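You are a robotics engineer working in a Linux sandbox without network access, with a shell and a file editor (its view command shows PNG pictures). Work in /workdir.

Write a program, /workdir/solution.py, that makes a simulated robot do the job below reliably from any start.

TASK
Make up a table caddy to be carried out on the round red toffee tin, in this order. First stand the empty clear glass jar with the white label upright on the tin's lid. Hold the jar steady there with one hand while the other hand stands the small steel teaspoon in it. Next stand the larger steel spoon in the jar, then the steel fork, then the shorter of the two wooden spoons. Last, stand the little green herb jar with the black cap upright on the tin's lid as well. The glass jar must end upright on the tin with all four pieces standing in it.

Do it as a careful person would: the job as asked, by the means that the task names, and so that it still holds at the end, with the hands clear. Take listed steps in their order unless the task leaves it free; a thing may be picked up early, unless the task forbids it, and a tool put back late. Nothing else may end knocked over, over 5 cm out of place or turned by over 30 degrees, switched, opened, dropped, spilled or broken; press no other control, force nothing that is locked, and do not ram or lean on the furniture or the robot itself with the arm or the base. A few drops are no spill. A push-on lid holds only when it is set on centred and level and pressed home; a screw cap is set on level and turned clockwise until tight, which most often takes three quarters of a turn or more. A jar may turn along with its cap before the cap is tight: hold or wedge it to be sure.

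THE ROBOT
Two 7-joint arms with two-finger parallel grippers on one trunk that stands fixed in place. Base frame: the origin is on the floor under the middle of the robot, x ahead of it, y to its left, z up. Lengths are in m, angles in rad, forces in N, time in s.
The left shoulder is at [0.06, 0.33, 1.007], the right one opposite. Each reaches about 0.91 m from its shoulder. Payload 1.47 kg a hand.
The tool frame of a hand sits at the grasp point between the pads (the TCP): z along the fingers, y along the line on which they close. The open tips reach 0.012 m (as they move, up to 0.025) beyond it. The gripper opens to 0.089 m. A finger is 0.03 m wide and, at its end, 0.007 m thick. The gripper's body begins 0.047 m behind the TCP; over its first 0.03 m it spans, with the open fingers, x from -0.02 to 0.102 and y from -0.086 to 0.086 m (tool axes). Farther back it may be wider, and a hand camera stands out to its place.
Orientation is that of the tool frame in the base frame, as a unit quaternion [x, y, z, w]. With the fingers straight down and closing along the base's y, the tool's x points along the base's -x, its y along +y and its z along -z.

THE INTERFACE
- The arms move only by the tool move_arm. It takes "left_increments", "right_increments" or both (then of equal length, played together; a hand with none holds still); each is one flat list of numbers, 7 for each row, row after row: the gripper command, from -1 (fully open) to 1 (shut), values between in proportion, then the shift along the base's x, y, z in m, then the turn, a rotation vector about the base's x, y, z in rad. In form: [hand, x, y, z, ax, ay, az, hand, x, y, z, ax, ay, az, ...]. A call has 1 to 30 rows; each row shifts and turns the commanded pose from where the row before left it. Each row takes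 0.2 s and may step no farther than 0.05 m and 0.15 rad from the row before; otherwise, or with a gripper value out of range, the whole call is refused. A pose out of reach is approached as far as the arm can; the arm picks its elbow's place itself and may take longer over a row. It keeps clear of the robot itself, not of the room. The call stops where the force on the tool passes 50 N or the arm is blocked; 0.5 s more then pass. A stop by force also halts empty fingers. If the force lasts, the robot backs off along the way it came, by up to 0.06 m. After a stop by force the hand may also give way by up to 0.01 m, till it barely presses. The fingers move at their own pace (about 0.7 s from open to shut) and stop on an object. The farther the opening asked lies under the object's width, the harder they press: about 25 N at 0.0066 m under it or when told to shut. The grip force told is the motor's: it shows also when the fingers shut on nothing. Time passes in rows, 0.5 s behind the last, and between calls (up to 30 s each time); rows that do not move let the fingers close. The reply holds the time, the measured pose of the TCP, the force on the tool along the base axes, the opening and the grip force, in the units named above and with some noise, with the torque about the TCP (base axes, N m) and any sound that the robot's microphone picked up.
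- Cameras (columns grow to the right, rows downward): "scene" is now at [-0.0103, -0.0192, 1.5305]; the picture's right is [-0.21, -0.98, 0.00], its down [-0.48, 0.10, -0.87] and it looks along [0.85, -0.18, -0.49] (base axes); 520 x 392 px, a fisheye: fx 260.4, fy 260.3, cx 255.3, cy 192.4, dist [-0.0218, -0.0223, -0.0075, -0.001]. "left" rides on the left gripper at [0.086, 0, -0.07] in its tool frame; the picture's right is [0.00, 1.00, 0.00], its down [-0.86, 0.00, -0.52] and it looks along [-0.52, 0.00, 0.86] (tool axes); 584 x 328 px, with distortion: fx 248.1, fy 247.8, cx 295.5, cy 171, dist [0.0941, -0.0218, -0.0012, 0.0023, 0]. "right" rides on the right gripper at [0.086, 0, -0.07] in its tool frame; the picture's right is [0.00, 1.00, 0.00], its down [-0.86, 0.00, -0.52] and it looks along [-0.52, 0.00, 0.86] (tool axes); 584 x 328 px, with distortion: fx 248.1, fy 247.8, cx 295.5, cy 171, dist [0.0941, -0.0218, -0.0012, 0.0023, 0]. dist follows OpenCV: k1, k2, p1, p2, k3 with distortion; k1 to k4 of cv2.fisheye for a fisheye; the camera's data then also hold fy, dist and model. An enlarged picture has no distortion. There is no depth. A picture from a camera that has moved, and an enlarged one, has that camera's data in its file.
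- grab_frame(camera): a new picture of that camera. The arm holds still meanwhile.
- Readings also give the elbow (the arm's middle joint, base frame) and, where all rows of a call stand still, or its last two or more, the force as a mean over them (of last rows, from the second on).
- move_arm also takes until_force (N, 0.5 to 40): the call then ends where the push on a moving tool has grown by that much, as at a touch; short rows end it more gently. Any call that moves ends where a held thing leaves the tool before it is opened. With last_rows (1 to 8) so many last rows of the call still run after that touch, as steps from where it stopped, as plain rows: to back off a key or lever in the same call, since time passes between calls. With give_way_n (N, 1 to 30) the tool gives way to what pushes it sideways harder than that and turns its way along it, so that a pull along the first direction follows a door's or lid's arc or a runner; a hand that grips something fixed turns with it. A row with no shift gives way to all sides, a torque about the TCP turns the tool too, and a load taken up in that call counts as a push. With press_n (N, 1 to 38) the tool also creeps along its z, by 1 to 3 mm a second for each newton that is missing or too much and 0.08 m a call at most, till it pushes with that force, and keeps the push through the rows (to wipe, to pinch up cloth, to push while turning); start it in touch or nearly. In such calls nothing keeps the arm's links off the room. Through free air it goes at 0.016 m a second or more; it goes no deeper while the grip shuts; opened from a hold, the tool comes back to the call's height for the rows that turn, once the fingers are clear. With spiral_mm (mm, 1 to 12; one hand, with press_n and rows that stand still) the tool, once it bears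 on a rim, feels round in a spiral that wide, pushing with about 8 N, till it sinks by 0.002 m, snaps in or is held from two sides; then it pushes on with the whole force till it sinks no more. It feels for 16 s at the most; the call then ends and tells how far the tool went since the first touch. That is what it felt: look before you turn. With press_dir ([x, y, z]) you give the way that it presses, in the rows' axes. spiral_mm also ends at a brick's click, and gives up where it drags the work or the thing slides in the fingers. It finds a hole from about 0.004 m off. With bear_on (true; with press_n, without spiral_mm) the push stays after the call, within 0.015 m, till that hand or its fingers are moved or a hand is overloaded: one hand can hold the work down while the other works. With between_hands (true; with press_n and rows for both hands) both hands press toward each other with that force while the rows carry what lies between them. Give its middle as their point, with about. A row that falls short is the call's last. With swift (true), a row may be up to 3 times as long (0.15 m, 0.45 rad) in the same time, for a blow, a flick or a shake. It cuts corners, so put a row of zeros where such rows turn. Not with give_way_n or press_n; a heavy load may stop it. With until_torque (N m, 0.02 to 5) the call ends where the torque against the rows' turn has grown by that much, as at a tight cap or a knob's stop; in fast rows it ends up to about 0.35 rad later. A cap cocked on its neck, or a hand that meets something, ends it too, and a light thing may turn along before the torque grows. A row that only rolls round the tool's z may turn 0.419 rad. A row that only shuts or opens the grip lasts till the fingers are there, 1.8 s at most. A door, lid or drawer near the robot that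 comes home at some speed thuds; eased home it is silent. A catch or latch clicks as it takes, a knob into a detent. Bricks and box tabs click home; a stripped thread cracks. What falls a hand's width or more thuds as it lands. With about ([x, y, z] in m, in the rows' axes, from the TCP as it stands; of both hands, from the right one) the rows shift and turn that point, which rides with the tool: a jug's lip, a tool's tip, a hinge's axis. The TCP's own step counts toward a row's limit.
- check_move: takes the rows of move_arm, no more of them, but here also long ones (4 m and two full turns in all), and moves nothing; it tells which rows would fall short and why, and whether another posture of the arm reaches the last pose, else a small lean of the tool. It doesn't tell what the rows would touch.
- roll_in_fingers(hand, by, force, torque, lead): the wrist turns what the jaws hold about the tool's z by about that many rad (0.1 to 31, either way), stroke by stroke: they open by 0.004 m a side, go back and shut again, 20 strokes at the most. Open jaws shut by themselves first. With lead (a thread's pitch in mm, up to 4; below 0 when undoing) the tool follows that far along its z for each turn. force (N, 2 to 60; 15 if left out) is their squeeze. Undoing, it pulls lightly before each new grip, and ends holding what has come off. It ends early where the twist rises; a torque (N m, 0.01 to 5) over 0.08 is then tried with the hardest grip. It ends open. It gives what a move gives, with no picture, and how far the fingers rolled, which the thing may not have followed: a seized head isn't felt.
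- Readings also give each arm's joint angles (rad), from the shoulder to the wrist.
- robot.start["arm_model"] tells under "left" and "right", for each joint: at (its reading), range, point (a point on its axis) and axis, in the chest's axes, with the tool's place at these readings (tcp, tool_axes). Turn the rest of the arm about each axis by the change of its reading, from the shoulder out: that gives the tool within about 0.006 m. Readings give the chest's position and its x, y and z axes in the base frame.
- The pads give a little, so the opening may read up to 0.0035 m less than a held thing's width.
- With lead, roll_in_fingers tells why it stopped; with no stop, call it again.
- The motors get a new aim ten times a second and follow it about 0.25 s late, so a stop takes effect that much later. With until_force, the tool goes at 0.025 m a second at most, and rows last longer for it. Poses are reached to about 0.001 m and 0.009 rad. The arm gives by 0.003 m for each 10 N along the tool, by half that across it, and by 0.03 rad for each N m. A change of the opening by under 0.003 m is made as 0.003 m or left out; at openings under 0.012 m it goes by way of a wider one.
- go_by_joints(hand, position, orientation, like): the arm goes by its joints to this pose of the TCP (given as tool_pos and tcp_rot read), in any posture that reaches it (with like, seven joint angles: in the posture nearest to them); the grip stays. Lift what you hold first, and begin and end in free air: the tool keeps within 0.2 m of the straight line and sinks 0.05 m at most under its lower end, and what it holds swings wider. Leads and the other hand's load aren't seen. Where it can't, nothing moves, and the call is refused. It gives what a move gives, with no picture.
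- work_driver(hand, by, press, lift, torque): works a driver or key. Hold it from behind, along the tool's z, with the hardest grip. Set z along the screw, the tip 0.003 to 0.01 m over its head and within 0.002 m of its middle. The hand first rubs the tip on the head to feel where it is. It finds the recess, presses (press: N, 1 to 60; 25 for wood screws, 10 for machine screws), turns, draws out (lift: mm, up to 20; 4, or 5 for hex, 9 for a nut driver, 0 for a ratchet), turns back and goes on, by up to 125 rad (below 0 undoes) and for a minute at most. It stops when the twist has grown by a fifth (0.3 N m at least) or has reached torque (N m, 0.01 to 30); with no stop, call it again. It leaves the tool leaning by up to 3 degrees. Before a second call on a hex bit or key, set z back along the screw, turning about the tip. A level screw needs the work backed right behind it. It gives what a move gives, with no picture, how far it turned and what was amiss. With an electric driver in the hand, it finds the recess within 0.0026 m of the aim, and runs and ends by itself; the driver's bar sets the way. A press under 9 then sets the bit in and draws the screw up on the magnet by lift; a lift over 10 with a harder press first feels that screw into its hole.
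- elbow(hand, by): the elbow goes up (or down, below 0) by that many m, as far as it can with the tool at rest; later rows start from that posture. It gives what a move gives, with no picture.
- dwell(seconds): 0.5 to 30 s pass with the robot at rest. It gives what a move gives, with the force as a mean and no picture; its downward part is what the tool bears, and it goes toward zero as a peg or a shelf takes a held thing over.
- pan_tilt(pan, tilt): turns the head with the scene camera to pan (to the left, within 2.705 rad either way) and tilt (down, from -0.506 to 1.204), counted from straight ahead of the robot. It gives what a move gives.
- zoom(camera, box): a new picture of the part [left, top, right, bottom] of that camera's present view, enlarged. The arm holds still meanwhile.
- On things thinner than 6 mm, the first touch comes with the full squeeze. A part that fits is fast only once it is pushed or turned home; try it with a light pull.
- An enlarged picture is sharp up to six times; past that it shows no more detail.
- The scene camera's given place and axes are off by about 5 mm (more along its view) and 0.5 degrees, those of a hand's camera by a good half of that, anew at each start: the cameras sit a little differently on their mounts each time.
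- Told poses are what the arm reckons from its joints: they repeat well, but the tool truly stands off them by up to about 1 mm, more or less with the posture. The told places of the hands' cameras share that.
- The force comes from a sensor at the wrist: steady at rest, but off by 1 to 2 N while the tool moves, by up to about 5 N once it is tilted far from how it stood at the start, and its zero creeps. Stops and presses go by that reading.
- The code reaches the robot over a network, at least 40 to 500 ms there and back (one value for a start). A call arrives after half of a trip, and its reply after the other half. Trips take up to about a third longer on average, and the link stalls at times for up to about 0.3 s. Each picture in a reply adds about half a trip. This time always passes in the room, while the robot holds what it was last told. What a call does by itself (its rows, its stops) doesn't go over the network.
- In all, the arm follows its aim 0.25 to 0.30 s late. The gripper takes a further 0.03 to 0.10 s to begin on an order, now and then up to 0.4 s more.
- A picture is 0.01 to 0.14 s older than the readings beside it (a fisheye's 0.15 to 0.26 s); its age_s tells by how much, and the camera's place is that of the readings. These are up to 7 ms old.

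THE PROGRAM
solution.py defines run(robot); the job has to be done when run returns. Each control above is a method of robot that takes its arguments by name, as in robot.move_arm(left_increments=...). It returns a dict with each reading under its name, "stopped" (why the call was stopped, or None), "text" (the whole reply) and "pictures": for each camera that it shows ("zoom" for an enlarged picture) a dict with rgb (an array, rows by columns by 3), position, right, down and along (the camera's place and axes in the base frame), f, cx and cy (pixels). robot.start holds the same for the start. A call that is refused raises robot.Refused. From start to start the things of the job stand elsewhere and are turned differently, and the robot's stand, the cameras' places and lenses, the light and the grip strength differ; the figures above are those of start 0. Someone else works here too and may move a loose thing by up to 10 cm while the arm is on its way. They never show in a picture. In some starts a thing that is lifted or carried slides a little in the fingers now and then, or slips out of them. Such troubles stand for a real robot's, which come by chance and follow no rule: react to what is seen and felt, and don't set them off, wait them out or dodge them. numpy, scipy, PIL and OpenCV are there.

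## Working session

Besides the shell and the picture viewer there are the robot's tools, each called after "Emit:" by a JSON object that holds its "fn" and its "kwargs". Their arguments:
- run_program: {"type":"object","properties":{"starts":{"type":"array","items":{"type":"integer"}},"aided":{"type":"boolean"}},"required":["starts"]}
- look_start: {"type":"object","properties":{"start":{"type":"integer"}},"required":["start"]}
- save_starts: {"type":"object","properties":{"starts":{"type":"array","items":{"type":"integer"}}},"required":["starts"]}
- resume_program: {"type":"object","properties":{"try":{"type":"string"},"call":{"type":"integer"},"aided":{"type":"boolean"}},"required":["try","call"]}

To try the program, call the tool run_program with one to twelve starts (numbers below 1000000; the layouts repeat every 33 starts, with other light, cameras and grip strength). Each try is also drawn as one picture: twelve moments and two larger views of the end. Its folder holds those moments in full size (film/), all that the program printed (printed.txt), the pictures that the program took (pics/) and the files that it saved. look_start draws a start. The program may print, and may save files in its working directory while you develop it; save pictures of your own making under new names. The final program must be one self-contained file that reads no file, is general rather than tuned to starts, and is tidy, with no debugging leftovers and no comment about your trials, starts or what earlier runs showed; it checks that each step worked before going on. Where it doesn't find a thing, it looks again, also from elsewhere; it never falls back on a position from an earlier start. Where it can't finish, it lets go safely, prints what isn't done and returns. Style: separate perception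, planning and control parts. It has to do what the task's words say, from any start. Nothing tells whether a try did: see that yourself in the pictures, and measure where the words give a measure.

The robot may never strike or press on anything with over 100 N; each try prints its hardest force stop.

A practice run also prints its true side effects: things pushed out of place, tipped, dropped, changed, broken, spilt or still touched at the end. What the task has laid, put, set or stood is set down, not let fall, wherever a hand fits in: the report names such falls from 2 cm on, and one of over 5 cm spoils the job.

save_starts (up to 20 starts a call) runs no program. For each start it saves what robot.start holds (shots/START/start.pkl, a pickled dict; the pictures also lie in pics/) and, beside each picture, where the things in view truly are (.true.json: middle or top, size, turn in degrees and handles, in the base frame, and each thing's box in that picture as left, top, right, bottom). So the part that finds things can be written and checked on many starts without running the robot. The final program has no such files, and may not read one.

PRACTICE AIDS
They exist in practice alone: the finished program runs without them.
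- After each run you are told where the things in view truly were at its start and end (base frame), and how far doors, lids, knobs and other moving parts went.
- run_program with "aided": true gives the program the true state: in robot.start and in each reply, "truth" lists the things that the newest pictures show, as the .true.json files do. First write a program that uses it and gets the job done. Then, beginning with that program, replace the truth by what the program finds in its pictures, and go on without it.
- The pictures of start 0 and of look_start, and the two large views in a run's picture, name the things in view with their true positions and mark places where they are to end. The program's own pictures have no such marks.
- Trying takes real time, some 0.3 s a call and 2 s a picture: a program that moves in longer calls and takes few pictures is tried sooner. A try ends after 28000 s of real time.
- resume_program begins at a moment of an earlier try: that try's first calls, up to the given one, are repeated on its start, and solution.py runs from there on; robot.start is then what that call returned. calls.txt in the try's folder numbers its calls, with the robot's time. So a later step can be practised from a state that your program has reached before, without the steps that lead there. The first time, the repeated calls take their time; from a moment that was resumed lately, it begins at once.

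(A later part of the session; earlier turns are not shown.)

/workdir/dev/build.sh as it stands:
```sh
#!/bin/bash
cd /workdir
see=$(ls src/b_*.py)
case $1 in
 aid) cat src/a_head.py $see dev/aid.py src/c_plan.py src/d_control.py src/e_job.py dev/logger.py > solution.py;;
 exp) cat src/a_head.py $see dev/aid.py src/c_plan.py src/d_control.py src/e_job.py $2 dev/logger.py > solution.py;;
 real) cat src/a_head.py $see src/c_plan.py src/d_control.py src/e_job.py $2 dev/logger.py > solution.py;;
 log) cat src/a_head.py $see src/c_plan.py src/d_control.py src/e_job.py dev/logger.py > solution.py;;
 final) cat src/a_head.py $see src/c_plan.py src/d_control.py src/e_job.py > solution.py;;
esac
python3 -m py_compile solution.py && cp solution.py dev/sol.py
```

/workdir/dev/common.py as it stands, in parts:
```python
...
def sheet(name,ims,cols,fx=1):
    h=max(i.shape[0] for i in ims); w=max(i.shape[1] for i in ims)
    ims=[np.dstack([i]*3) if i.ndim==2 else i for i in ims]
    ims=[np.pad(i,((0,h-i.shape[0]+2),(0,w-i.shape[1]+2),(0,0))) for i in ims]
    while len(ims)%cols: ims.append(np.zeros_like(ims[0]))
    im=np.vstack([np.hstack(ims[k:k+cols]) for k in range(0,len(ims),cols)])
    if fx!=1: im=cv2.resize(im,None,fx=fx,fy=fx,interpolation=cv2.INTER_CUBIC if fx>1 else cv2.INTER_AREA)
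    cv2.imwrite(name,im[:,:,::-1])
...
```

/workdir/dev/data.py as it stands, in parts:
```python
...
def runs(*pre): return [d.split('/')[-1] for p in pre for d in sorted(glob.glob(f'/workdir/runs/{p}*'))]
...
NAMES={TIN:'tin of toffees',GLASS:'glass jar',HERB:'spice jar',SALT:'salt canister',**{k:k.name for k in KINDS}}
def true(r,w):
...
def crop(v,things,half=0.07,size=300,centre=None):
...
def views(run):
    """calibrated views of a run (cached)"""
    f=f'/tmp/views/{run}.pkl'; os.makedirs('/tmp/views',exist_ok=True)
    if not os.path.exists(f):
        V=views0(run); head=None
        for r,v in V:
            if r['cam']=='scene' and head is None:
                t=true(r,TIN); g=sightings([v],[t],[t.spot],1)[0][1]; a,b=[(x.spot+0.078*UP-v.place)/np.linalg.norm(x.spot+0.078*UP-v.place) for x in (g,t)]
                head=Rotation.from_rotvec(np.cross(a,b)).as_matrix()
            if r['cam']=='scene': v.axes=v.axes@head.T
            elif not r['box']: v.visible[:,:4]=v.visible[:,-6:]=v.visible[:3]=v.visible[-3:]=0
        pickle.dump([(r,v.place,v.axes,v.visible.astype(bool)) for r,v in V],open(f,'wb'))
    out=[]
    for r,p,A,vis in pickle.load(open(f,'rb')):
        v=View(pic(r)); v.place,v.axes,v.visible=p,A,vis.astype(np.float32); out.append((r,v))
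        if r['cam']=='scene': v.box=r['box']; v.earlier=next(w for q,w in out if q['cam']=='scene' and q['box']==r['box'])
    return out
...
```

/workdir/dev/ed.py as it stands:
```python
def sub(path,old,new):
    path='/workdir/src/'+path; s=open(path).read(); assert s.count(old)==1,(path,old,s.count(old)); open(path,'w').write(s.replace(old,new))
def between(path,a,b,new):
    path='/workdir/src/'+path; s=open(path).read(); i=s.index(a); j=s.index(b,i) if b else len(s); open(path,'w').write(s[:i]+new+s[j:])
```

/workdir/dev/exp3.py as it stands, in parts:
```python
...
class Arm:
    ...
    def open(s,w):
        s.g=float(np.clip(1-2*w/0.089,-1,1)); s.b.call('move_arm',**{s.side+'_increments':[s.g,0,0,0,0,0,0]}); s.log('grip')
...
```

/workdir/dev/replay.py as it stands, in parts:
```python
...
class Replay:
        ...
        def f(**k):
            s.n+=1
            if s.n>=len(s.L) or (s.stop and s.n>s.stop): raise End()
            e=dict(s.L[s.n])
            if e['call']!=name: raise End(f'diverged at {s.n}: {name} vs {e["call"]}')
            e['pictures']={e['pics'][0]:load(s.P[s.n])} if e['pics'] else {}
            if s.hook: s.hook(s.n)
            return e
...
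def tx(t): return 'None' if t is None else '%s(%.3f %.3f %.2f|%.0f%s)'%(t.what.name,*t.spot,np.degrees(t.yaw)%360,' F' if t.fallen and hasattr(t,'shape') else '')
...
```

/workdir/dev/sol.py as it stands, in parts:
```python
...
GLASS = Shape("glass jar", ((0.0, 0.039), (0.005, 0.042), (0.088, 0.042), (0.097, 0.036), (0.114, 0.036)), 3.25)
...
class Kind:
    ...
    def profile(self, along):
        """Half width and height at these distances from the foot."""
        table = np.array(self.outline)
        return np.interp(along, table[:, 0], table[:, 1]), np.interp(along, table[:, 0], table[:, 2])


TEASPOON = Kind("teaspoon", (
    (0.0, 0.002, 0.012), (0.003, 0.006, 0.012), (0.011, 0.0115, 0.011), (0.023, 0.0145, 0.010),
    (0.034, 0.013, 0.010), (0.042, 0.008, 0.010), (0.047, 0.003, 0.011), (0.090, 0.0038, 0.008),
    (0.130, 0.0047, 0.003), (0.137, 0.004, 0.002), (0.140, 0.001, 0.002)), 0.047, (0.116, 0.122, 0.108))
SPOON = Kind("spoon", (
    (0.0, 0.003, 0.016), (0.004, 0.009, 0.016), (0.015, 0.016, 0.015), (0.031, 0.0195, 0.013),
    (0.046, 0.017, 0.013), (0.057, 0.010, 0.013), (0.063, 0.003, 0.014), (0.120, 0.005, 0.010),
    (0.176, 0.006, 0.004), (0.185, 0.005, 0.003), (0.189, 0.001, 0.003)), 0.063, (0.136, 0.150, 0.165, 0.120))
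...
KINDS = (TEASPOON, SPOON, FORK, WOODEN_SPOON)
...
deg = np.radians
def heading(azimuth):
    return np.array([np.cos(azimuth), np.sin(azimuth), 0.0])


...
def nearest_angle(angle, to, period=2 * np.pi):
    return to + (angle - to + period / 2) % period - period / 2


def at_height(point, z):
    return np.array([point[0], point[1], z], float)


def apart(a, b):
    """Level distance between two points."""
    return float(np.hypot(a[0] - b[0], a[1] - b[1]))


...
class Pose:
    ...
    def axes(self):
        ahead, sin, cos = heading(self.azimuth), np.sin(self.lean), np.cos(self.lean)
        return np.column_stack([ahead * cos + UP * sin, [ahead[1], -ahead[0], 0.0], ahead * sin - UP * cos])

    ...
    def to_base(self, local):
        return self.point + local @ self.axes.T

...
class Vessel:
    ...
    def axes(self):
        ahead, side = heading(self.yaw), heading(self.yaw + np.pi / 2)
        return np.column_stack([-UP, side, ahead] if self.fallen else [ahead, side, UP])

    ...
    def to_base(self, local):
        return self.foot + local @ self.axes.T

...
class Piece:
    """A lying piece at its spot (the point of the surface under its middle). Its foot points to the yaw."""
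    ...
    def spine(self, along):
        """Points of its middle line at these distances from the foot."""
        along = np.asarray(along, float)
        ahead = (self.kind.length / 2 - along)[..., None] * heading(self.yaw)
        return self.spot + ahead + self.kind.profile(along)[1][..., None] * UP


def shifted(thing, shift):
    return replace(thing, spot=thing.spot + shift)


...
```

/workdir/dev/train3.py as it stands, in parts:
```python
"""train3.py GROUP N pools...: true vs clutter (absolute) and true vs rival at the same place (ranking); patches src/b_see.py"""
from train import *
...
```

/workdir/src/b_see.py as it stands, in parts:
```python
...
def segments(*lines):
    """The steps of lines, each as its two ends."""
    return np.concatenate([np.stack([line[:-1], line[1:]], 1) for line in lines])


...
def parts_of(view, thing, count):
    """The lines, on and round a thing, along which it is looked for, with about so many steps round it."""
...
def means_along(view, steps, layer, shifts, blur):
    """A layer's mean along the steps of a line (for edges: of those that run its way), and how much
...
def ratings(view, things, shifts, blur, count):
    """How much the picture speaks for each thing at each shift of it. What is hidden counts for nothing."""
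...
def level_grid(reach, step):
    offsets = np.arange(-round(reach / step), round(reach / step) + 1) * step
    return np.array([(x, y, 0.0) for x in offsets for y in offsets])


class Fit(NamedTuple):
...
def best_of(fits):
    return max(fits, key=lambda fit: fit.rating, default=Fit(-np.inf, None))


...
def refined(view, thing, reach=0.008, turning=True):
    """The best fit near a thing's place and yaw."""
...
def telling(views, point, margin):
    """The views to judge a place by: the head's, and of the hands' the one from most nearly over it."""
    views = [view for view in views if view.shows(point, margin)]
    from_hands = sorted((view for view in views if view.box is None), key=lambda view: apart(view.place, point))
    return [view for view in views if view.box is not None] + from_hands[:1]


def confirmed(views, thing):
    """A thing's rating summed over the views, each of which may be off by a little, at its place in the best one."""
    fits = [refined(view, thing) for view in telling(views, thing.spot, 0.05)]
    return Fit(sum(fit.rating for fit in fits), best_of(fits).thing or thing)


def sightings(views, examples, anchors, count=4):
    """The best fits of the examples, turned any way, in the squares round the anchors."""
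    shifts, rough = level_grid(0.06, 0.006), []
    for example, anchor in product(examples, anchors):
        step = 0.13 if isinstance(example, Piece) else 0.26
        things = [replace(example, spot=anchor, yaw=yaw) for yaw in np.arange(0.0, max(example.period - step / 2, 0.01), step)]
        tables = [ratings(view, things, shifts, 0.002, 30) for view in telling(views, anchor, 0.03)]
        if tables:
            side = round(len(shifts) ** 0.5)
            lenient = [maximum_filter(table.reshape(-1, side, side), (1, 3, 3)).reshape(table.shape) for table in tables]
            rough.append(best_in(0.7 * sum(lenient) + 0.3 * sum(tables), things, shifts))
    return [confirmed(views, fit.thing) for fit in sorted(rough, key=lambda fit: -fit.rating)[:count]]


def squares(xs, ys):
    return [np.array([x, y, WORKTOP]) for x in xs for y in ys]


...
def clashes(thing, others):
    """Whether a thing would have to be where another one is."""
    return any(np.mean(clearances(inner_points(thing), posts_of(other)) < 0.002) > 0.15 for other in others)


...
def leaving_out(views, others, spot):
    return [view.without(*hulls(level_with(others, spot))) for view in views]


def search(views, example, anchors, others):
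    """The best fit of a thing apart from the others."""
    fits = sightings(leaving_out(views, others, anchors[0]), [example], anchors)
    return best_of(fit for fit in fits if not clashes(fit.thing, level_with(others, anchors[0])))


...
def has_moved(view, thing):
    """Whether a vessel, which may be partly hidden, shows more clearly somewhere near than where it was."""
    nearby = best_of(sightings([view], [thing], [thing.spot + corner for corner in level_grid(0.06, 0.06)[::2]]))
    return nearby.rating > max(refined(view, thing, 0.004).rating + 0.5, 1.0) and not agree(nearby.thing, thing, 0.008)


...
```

View /tmp/a.png

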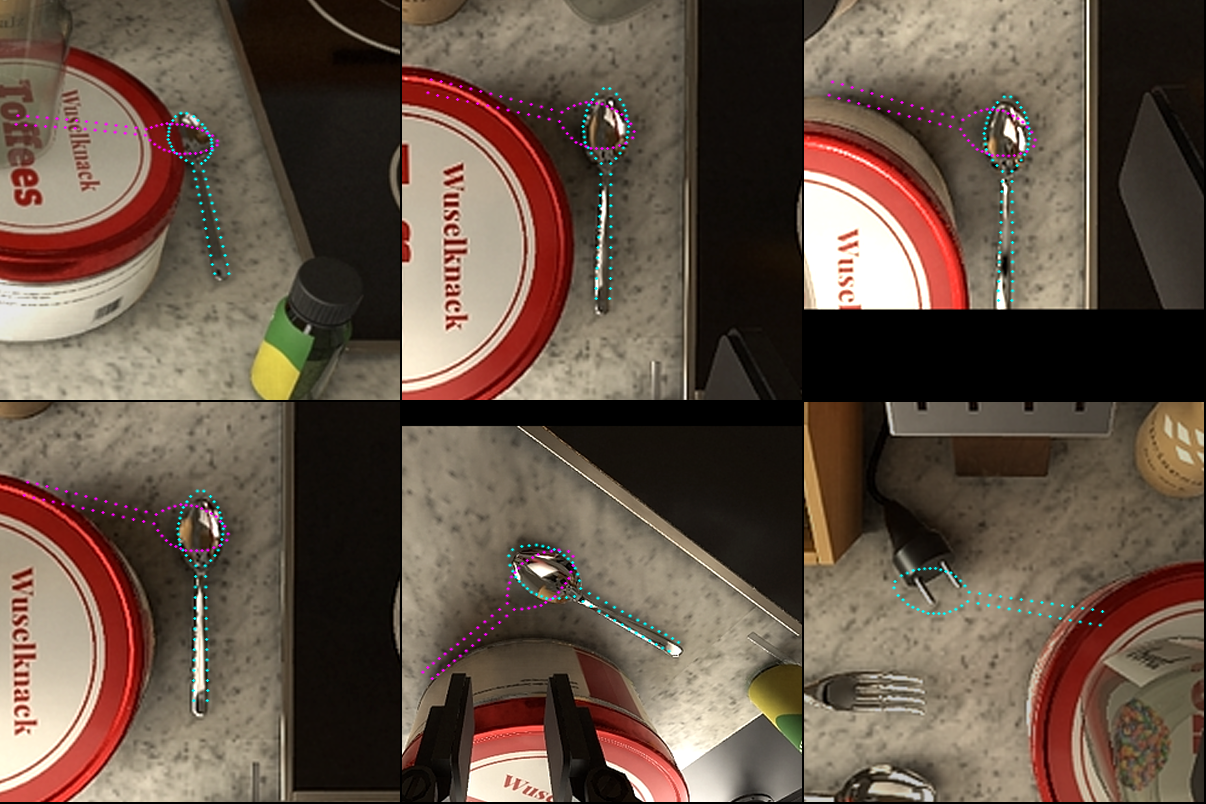

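```bash
cd /workdir/dev; python3 - <<'EOF'
from ed import *
between('b_see.py','def sightings(','def squares(','''def peaks(table, things, shifts, count):
    """The best few fits of a table of turns by shifts, each better than its neighbours there."""
    side = round(len(shifts) ** 0.5)
    cube = table.reshape(-1, side, side)
    which, shift = np.nonzero((cube == maximum_filter(cube, (3, 5, 5), mode=("wrap", "nearest", "nearest"))).reshape(table.shape))
    return [Fit(float(table[which[i], shift[i]]), shifted(things[which[i]], shifts[shift[i]]))
            for i in np.argsort(-table[which, shift])[:count]]


def sightings(views, example, anchors):
    """The best fits of a thing, turned any way, in the squares round the anchors."""
    step, count = (0.1, 12) if isinstance(example, Piece) else (0.26, 4)
    shifts, rough = level_grid(0.06, 0.006), []
    for anchor in anchors:
        things = [replace(example, spot=anchor, yaw=yaw) for yaw in np.arange(0.0, max(example.period - step / 2, 0.01), step)]
        tables = [ratings(view, things, shifts, 0.002, 30) for view in telling(views, anchor, 0.03)]
        if tables:
            side = round(len(shifts) ** 0.5)
            lenient = [maximum_filter(table.reshape(-1, side, side), (1, 3, 3)).reshape(table.shape) for table in tables]
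            rough += peaks(0.7 * sum(lenient) + 0.3 * sum(tables), things, shifts, count // 2)
    return [confirmed(views, fit.thing) for fit in sorted(rough, key=lambda fit: -fit.rating)[:count]]


''')
sub('b_see.py','anchors[0]), [example], anchors)','anchors[0]), example, anchors)')
sub('b_see.py','sightings([view], [thing], [','sightings([view], thing, [')
EOF
sed -i 's/sightings(\[v\],\[t\],\[t.spot\],1)\[0\]\[1\]/best_of(sightings([v],t,[t.spot])).thing/' data.py; ./build.sh log
cat > ev.py <<'EOF'
"""local search for pieces with the head's views and one hand view; prints true and false ratings"""
import os; os.environ['OMP_NUM_THREADS']='1'; os.environ['OPENBLAS_NUM_THREADS']='1'
from data import *
from replay import tx
import time,multiprocessing as mp
cv2.setNumThreads(1)
def same(t,f,tol=0.014): return t is not None and apart(t.spot,f.spot)<tol and abs(nearest_angle(f.yaw-t.yaw,0))<0.2
def cases(run,kinds,near=0.13):
    heads=[]; done=set(); last=-9
    for r,v in views(run):
        if r['cam']=='scene':
            if 'scan' in r['fn'] or (run<'012' and 'survey' in r['fn']): heads=(heads if r['n']==last+1 else [])+[v]; last=r['n']
            continue
        if (r['box'] and r['box'][0]>0) or v.axes[2,2]>-0.99 or v.place[2]<1.2: continue
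        T={w:true(r,w) for w in NAMES}; T={w:t for w,t in T.items() if t is not None}
        for k in kinds:
            if k in T and apart(T[k].spot,v.place)<near:
                key=(k.name,*np.round(T[k].spot,2),*np.round(v.place[:2]/0.04),len(heads) and bool(T[GLASS].spot[2]>0.95) if GLASS in T else 0)
                if key not in done: done.add(key); yield r,k,T,heads[:2],v
def job(run):
    out=[]
    for r,k,T,heads,v in cases(run,[k for k in KINDS if k.name[:2] in sys.argv[1].split(',')]):
        others=[t for w,t in T.items() if w is not k and not(w is GLASS and t.spot[2]<0.95)]; t=T[k]; t0=time.time()
        vs=leaving_out(heads+[v],others,t.spot); A=list(t.spot+[0.02,0.03,0]+level_grid(0.11,0.11))
        C=[f for f in sightings(vs,Piece(k,t.spot,0),A)]; rank=next((i for i,f in enumerate(C) if same(t,f.thing)),-1); C=[f for f in C if not clashes(f.thing,others)]
        F=best_of(f for f in C if not (apart(t.spot,f.thing.spot)<0.03 and abs(nearest_angle(f.thing.yaw-t.yaw,0))<0.3))
        out.append((k.name,run,r['n'],rank,confirmed(vs,t).rating,best_of(f for f in C if same(t,f.thing)).rating,F.rating,tx(F.thing),tx(t),time.time()-t0))
    return out
if __name__=='__main__':
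    with mp.Pool(2) as p: O=sum(p.map(job,runs(*sys.argv[2:]),1),[])
    for k in dict.fromkeys(o[0] for o in O):
        L=[o for o in O if o[0]==k]; print(k,len(L),'t%.1f'%np.mean([o[-1] for o in L]),'ranks',np.bincount([o[3]+1 for o in L]),'true',np.round(sorted(o[4] for o in L)[:8],1),'false',np.round(sorted(-o[6] for o in L)[:8],1))
        for o in sorted(L,key=lambda o:o[5]-o[6])[:7]: print('   ',o[1],o[2],'rank',o[3],'%.1f %.1f F %.1f'%o[4:7],o[7][-22:],o[8][-22:])
EOF
time python3 ev.py te 011 012 014 015
```

```text
teaspoon 41 t3.3 ranks [ 4 30  2  1  2  1  0  0  0  0  1] true [1.6 3.3 5.5 8.  8.  8.1 8.7 8.9] false [-13.3  -8.6  -8.   -8.   -6.7  -6.5  -6.2  -6. ]
    011_start36 19 rank 1 8.0 8.0 F 3.0 (0.569 0.015 0.91|293) 0.528 -0.162 0.91|359)
    011_start38 18 rank -1 1.6 -inf F -inf None n(0.530 -0.180 0.91|0)
    011_start59 12 rank -1 5.5 -inf F 2.3 (0.593 -0.010 0.91|68) 0.586 -0.191 0.91|148)
    012_start3 157 rank -1 8.0 -inf F 4.0 (0.700 0.017 0.91|220) (0.636 -0.179 0.91|27)
    015_start11 119 rank 1 13.5 13.5 F 13.3 0.683 -0.281 0.91|166) n(0.596 -0.268 0.91|2)
    015_start11 8 rank 4 9.4 9.4 F 8.6 0.592 -0.180 0.91|252) n(0.530 -0.230 0.91|0)
    015_start11 16 rank 3 9.8 9.8 F 8.0 0.592 -0.181 0.91|251) n(0.530 -0.230 0.91|0)
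real	1m19.671s
user	2m29.084s
sys	0m4.006s
```

```bash
cd /workdir/dev; cat > t6.py <<'EOF'
import sys; sys.argv=['','te']
from ev import *
ims=[]
for run,n,F in (('015_start11',119,(0.683,-0.281,166)),('012_start3',157,None),('011_start59',12,None)):
    for r,k,T,heads,v in cases(run,[TEASPOON]):
        if r['n']!=n: continue
        t=T[k]; others=[x for w,x in T.items() if w is not k and not(w is GLASS and x.spot[2]<0.95)]
        th=[t]+([Piece(k,np.array([F[0],F[1],0.91]),deg(F[2]))] if F else [])
        for w in leaving_out([heads[0],v],others,t.spot):
            ims.append(crop(w,th,0.16,400)); print(run,[round(refined(w,x).rating,1) for x in th],[round(ratings(w,[x],level_grid(0.006,0.003),0.002,30).max(),1) for x in th])
sheet('/tmp/a.png',ims,3)
EOF
python3 t6.py
```

```text
015_start11 [3.6, 5.8] [np.float64(-0.0), np.float64(1.2)]
015_start11 [9.8, 7.5] [np.float64(4.6), np.float64(5.8)]
012_start3 [1.4] [np.float64(-3.3)]
012_start3 [6.5] [np.float64(5.1)]
011_start59 [1.5] [np.float64(-0.7)]
011_start59 [4.0] [np.float64(0.5)]
```

View /tmp/a.png

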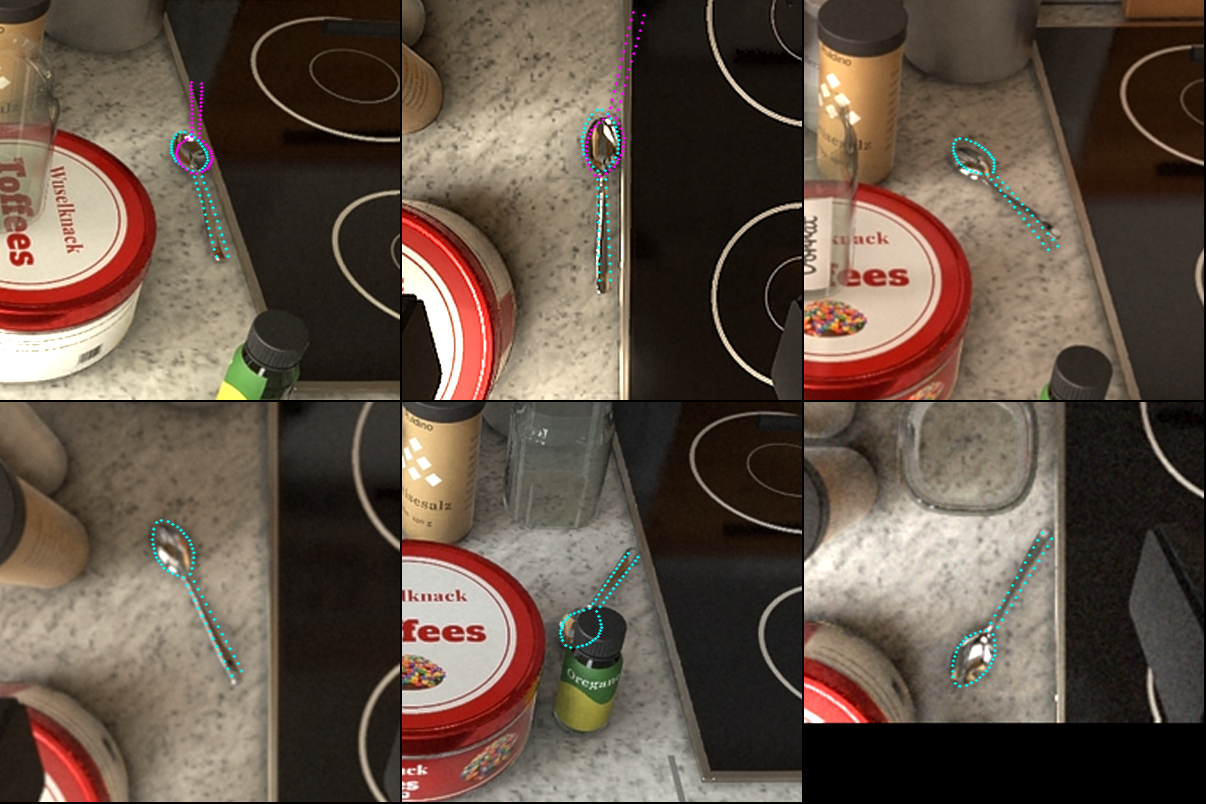

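```bash
cd /workdir/dev; cat > feat.py <<'EOF'
"""features of true and hard false candidates"""
import sys
from ev import *
def halves(kind,count=120):
    def lines(spans,points,share=1.0,margin=0.0):
        along=np.array([np.linspace(*s,count//points) for s in spans]); half,h=kind.profile(along)
        return segments(*(l for side in(-1,1) for l in np.stack([kind.length/2-along,side*(share*half+margin),h],-1)))
    a,e=kind.neck,kind.length; m=(a+e)/2; t=(e-a)/3
    return {'h1':lines([(a,a+t)],12),'h2':lines([(a+t,a+2*t)],12),'h3':lines([(a+2*t,e)],12),'c1':lines([(a,a+t)],12,0.4),'c2':lines([(a+t,a+2*t)],12,0.4),'c3':lines([(a+2*t,e)],12,0.4),
      'foot':lines([(0.002,0.016)],10,0.6),'tail':lines([(e-0.016,e-0.002)],10,0.6),'past foot':lines([(-0.02,-0.005)],10),'past tail':lines([(e+0.005,e+0.02)],10)}
LAY=(faint_edges,edges,busy,odd,off_worktop,changed)
def feats(v,t):
    P={**parts_of(v,t,120),**{k:t.to_base(p) for k,p in halves(t.kind).items()}}; out={}
    for k,p in P.items():
        for L in LAY+(cluttered,):
            if L is changed and v.earlier is None: continue
            m,vis=means_along(v,p,L,np.zeros((1,3)),0.0006)[:,0]; out[k,L.__name__]=(m,vis)
    return out
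def job(run):
    out=[]
    for r,k,T,heads,v in cases(run,[TEASPOON,SPOON]):
        others=[t for w,t in T.items() if w is not k and not(w is GLASS and t.spot[2]<0.95)]; t=T[k]
        vs=leaving_out(heads+[v],others,t.spot)
        if refined(vs[-1],t).rating<1.8 and run=='011_start38': continue
        A=list(t.spot+[0.02,0.03,0]+level_grid(0.11,0.11))
        C=[f.thing for f in sightings(vs,Piece(k,t.spot,0),A)]+[f.thing for f in sightings(vs[-1:],Piece(k,t.spot,0),A)]
        bowl=at_height(t.spine(0.023 if k is TEASPOON else 0.031),t.spot[2]); d=apart(bowl,t.spot)
        swung=[Piece(k,bowl-d*heading(y),y) for y in t.yaw+np.arange(3,60)*0.1]
        C+=[confirmed(vs,p).thing for p in sorted(swung,key=lambda p:-sum(ratings(w,[p],level_grid(0.004,0.002),0.001,60).max() for w in vs))[:8]]
        keep=[]
        for c in C:
            if not clashes(c,others) and not(apart(t.spot,c.spot)<0.03 and abs(nearest_angle(c.yaw-t.yaw,0))<0.3) and not any(same(x,c,0.008) for x in keep): keep.append(c)
        for c in [t]+keep:
            fs=[]
            for w in telling(vs,c.spot,0.05):
                f=refined(w,c); fs.append(('head' if w.box is not None else 'hand',f.rating,feats(w,f.thing)))
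            out.append(dict(case=(run,r['n'],k.name),true=c is t,tx=tx(c),views=fs))
    return out
if __name__=='__main__':
    with mp.Pool(2) as p: O=sum(p.map(job,runs('011','012','014','015'),1),[])
    pickle.dump(O,open('/tmp/feat.pkl','wb')); print(len(O),sum(o['true'] for o in O))
EOF
time python3 feat.py
```

```text
595 65
real	3m8.294s
user	6m1.542s
sys	0m3.774s
```

```bash
cd /workdir; wc -l src/*.py; cat src/a_head.py
```

```text
  280 src/a_head.py
  466 src/b_see.py
  129 src/b_see2.py
  362 src/c_plan.py
  198 src/d_control.py
  335 src/e_job.py
 1770 total
"""Make up a table caddy on the toffee tin.

The glass jar is stood on the tin's lid, the teaspoon (while the other hand holds the jar), the
spoon, the fork and the short wooden spoon are stood in it, and the herb jar is stood beside it.

Parts: geometry, perception (pictures to things), planning (things to routes), control (routes to
robot calls) and the job itself. Lengths are in m, angles in rad, all in the base frame.
"""
from contextlib import suppress
from copy import copy
from dataclasses import dataclass, replace
from enum import Enum
from functools import lru_cache
from itertools import product
from typing import NamedTuple

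import cv2
import numpy as np
from scipy.ndimage import maximum_filter
from scipy.spatial.transform import Rotation

# ======================================================================================
# The things and their measures
# ======================================================================================

WORKTOP = 0.91            # height of the worktop; every pick and set-down ends by touch
CUPBOARD_FRONT, CUPBOARD_BOTTOM = 0.53, 1.45      # the wall cupboards keep within these


@dataclass(frozen=True, eq=False)
class Shape:
    """A vessel. Its cross-section is a superellipse: round at power 2, squarer above that."""
    name: str
    outline: tuple        # (height, half width) from the foot up
    power: float = 2.0

    @property
    def height(self):
        return self.outline[-1][0]

    @property
    def radius(self):
        return max(half for _, half in self.outline)

    @property
    def reach(self):
        """From its axis to a corner."""
        return self.radius * 2 ** (0.5 - 1 / self.power)

    def wall(self, heights, angles):
        """Points of its wall in its own frame."""
        heights, angles = np.broadcast_arrays(heights, angles)
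        cos, sin = np.cos(angles), np.sin(angles)
        out = np.interp(heights, *zip(*self.outline)) / (abs(cos) ** self.power + abs(sin) ** self.power) ** (1 / self.power)
        return np.stack([out * cos, out * sin, heights], -1)

    @lru_cache(maxsize=None)
    def corners(self, sides):
        heights = np.array([height for height, _ in self.outline])[:, None]
        return self.wall(heights, np.arange(sides) * 2 * np.pi / sides).reshape(-1, 3)


TIN = Shape("toffee tin", ((0.0, 0.093), (0.078, 0.095)))
GLASS = Shape("glass jar", ((0.0, 0.039), (0.005, 0.042), (0.088, 0.042), (0.097, 0.036), (0.114, 0.036)), 3.25)
HERB = Shape("herb jar", ((0.0, 0.0195), (0.068, 0.0195), (0.078, 0.017), (0.098, 0.017)))
SALT = Shape("salt canister", ((0.0, 0.033), (0.145, 0.034)))
LID = WORKTOP + TIN.height


@dataclass(frozen=True, eq=False)
class Kind:
    """A piece of cutlery. Its foot is the end that goes down into the jar."""
    name: str
    outline: tuple        # (distance from the foot, half width, height when it lies) along it
    neck: float           # distance from the foot at which head and handle meet
    grips: tuple          # distances from the foot at which it may be pinched, best first
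    wooden: bool = False

    @property
    def length(self):
        return self.outline[-1][0]

    def profile(self, along):
        """Half width and height at these distances from the foot."""
        table = np.array(self.outline)
        return np.interp(along, table[:, 0], table[:, 1]), np.interp(along, table[:, 0], table[:, 2])


TEASPOON = Kind("teaspoon", (
    (0.0, 0.002, 0.012), (0.003, 0.006, 0.012), (0.011, 0.0115, 0.011), (0.023, 0.0145, 0.010),
    (0.034, 0.013, 0.010), (0.042, 0.008, 0.010), (0.047, 0.003, 0.011), (0.090, 0.0038, 0.008),
    (0.130, 0.0047, 0.003), (0.137, 0.004, 0.002), (0.140, 0.001, 0.002)), 0.047, (0.116, 0.122, 0.108))
SPOON = Kind("spoon", (
    (0.0, 0.003, 0.016), (0.004, 0.009, 0.016), (0.015, 0.016, 0.015), (0.031, 0.0195, 0.013),
    (0.046, 0.017, 0.013), (0.057, 0.010, 0.013), (0.063, 0.003, 0.014), (0.120, 0.005, 0.010),
    (0.176, 0.006, 0.004), (0.185, 0.005, 0.003), (0.189, 0.001, 0.003)), 0.063, (0.136, 0.150, 0.165, 0.120))
FORK = Kind("fork", (
    (0.0, 0.0115, 0.020), (0.025, 0.012, 0.008), (0.052, 0.0125, 0.003), (0.062, 0.0115, 0.006),
    (0.074, 0.006, 0.011), (0.085, 0.003, 0.013), (0.135, 0.0047, 0.008), (0.183, 0.0056, 0.003),
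    (0.191, 0.0046, 0.002), (0.195, 0.001, 0.002)), 0.085, (0.138, 0.152, 0.168, 0.122))
WOODEN_SPOON = Kind("short wooden spoon", (
    (0.0, 0.004, 0.0055), (0.003, 0.0056, 0.0055), (0.187, 0.005, 0.0065), (0.191, 0.011, 0.0065),
    (0.202, 0.0175, 0.0065), (0.216, 0.020, 0.0065), (0.231, 0.017, 0.0065), (0.242, 0.009, 0.0065),
    (0.246, 0.002, 0.0065)), 0.187, (0.160, 0.145, 0.130), wooden=True)
KINDS = (TEASPOON, SPOON, FORK, WOODEN_SPOON)

# ======================================================================================
# Geometry
# ======================================================================================

UP = np.array([0.0, 0.0, 1.0])
deg = np.radians


def heading(azimuth):
    return np.array([np.cos(azimuth), np.sin(azimuth), 0.0])


def azimuth_of(vector):
    return float(np.arctan2(vector[1], vector[0]))


def nearest_angle(angle, to, period=2 * np.pi):
    return to + (angle - to + period / 2) % period - period / 2


def at_height(point, z):
    return np.array([point[0], point[1], z], float)


def apart(a, b):
    """Level distance between two points."""
    return float(np.hypot(a[0] - b[0], a[1] - b[1]))


def turn_between(first, second):
    return Rotation.from_matrix(second @ first.T).as_rotvec()


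@dataclass(frozen=True, eq=False)
class Pose:
    """A hand whose fingers close level. They lean from straight down toward the azimuth, which is
    also the camera's side. The azimuth is not wrapped: it tells how the wrist is wound."""
    point: np.ndarray
    azimuth: float
    lean: float

    @property
    def axes(self):
        ahead, sin, cos = heading(self.azimuth), np.sin(self.lean), np.cos(self.lean)
        return np.column_stack([ahead * cos + UP * sin, [ahead[1], -ahead[0], 0.0], ahead * sin - UP * cos])

    def moved(self, shift):
        return replace(self, point=self.point + shift)

    def at(self, z):
        return replace(self, point=at_height(self.point, z))

    def placing(self, local, target):
        """The same bearing, moved so that a point of the tool frame lies at the target."""
        return replace(self, point=target - self.axes @ local)

    def to_base(self, local):
        return self.point + local @ self.axes.T

    def to_tool(self, points):
        return (points - self.point) @ self.axes


@dataclass(frozen=True, eq=False)
class Vessel:
    """A vessel at its spot (the point of the surface under its middle). The yaw is the way that a
    face looks, or, if it has fallen over, the way that its top points."""
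    shape: Shape
    spot: np.ndarray
    yaw: float = 0.0
    fallen: bool = False

    @property
    def what(self):
        return self.shape

    @property
    def axes(self):
        ahead, side = heading(self.yaw), heading(self.yaw + np.pi / 2)
        return np.column_stack([-UP, side, ahead] if self.fallen else [ahead, side, UP])

    @property
    def foot(self):
        if self.fallen:
            return self.spot + self.shape.radius * UP - self.shape.height / 2 * heading(self.yaw)
        return self.spot

    def to_base(self, local):
        return self.foot + local @ self.axes.T

    def on_axis(self, height):
        return self.foot + np.multiply.outer(height, self.axes[:, 2])

    def hull(self, sides=8):
        return self.to_base(self.shape.corners(sides))

    @property
    def period(self):
        """The turn after which it looks the same again."""
        return 2 * np.pi if self.fallen else np.pi / 2 if self.shape.power > 2 else 0.0


@dataclass(frozen=True, eq=False)
class Piece:
    """A lying piece at its spot (the point of the surface under its middle). Its foot points to the yaw."""
    kind: Kind
    spot: np.ndarray
    yaw: float
    period, fallen = 2 * np.pi, True

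    @property
    def what(self):
        return self.kind

    def to_base(self, local):
        return self.spot + local @ np.array([heading(self.yaw), heading(self.yaw + np.pi / 2), UP])

    def hull(self, sides=8):
        along = np.linspace(0.0, self.kind.length, sides)
        aside = np.outer(self.kind.profile(along)[0], heading(self.yaw + np.pi / 2))
        return np.concatenate([self.spine(along) + side * aside for side in (-1, 1)])

    def spine(self, along):
        """Points of its middle line at these distances from the foot."""
        along = np.asarray(along, float)
        ahead = (self.kind.length / 2 - along)[..., None] * heading(self.yaw)
        return self.spot + ahead + self.kind.profile(along)[1][..., None] * UP


def shifted(thing, shift):
    return replace(thing, spot=thing.spot + shift)


def agree(first, second, within):
    """Whether two sightings of a vessel show it in the same place and stance."""
    return first.fallen == second.fallen and np.linalg.norm(first.spot - second.spot) < within


def stands_on(thing, tin):
    """Whether a vessel is upright and wholly on the tin's lid."""
    return (not thing.fallen and thing.spot[2] == LID
            and apart(thing.spot, tin.spot) + thing.shape.radius < TIN.radius + 0.003)


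def post(spot, radius, height):
    """An obstacle: an upright cylinder as (x, y, radius, bottom, top)."""
    return spot[0], spot[1], radius, spot[2], spot[2] + height


def posts_of(thing):
    if isinstance(thing, Piece):
        along = np.linspace(0.004, thing.kind.length - 0.004, 24)
        return [post(at_height(point, thing.spot[2]), max(half, 0.005), height + 0.004)
                for point, half, height in zip(thing.spine(along), *thing.kind.profile(along))]
    shape = thing.shape
    if thing.fallen:
        return [post(at_height(point, thing.spot[2]), shape.radius, 2 * shape.radius)
                for point in thing.on_axis(shape.height * np.array([0.2, 0.5, 0.8]))]
    return [post(thing.spot, shape.reach, shape.height)]


def clearances(points, posts):
    """Each point's distance from the obstacles and the cupboards overhead."""
    points = np.reshape(points, (-1, 3))
    x, y, radius, bottom, top = np.reshape(posts, (-1, 5)).T
    out = np.hypot(points[:, :1] - x, points[:, 1:2] - y) - radius
    over = np.maximum(points[:, 2:] - top, bottom - points[:, 2:])
    distance = np.hypot(np.maximum(out, 0), np.maximum(over, 0)) + np.minimum(np.maximum(out, over), 0)
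    return np.minimum(distance.min(1, initial=np.inf),
                      np.maximum(CUPBOARD_FRONT - points[:, 0], CUPBOARD_BOTTOM - points[:, 2]))


def room_round(points, posts):
    return float(clearances(points, posts).min())
```

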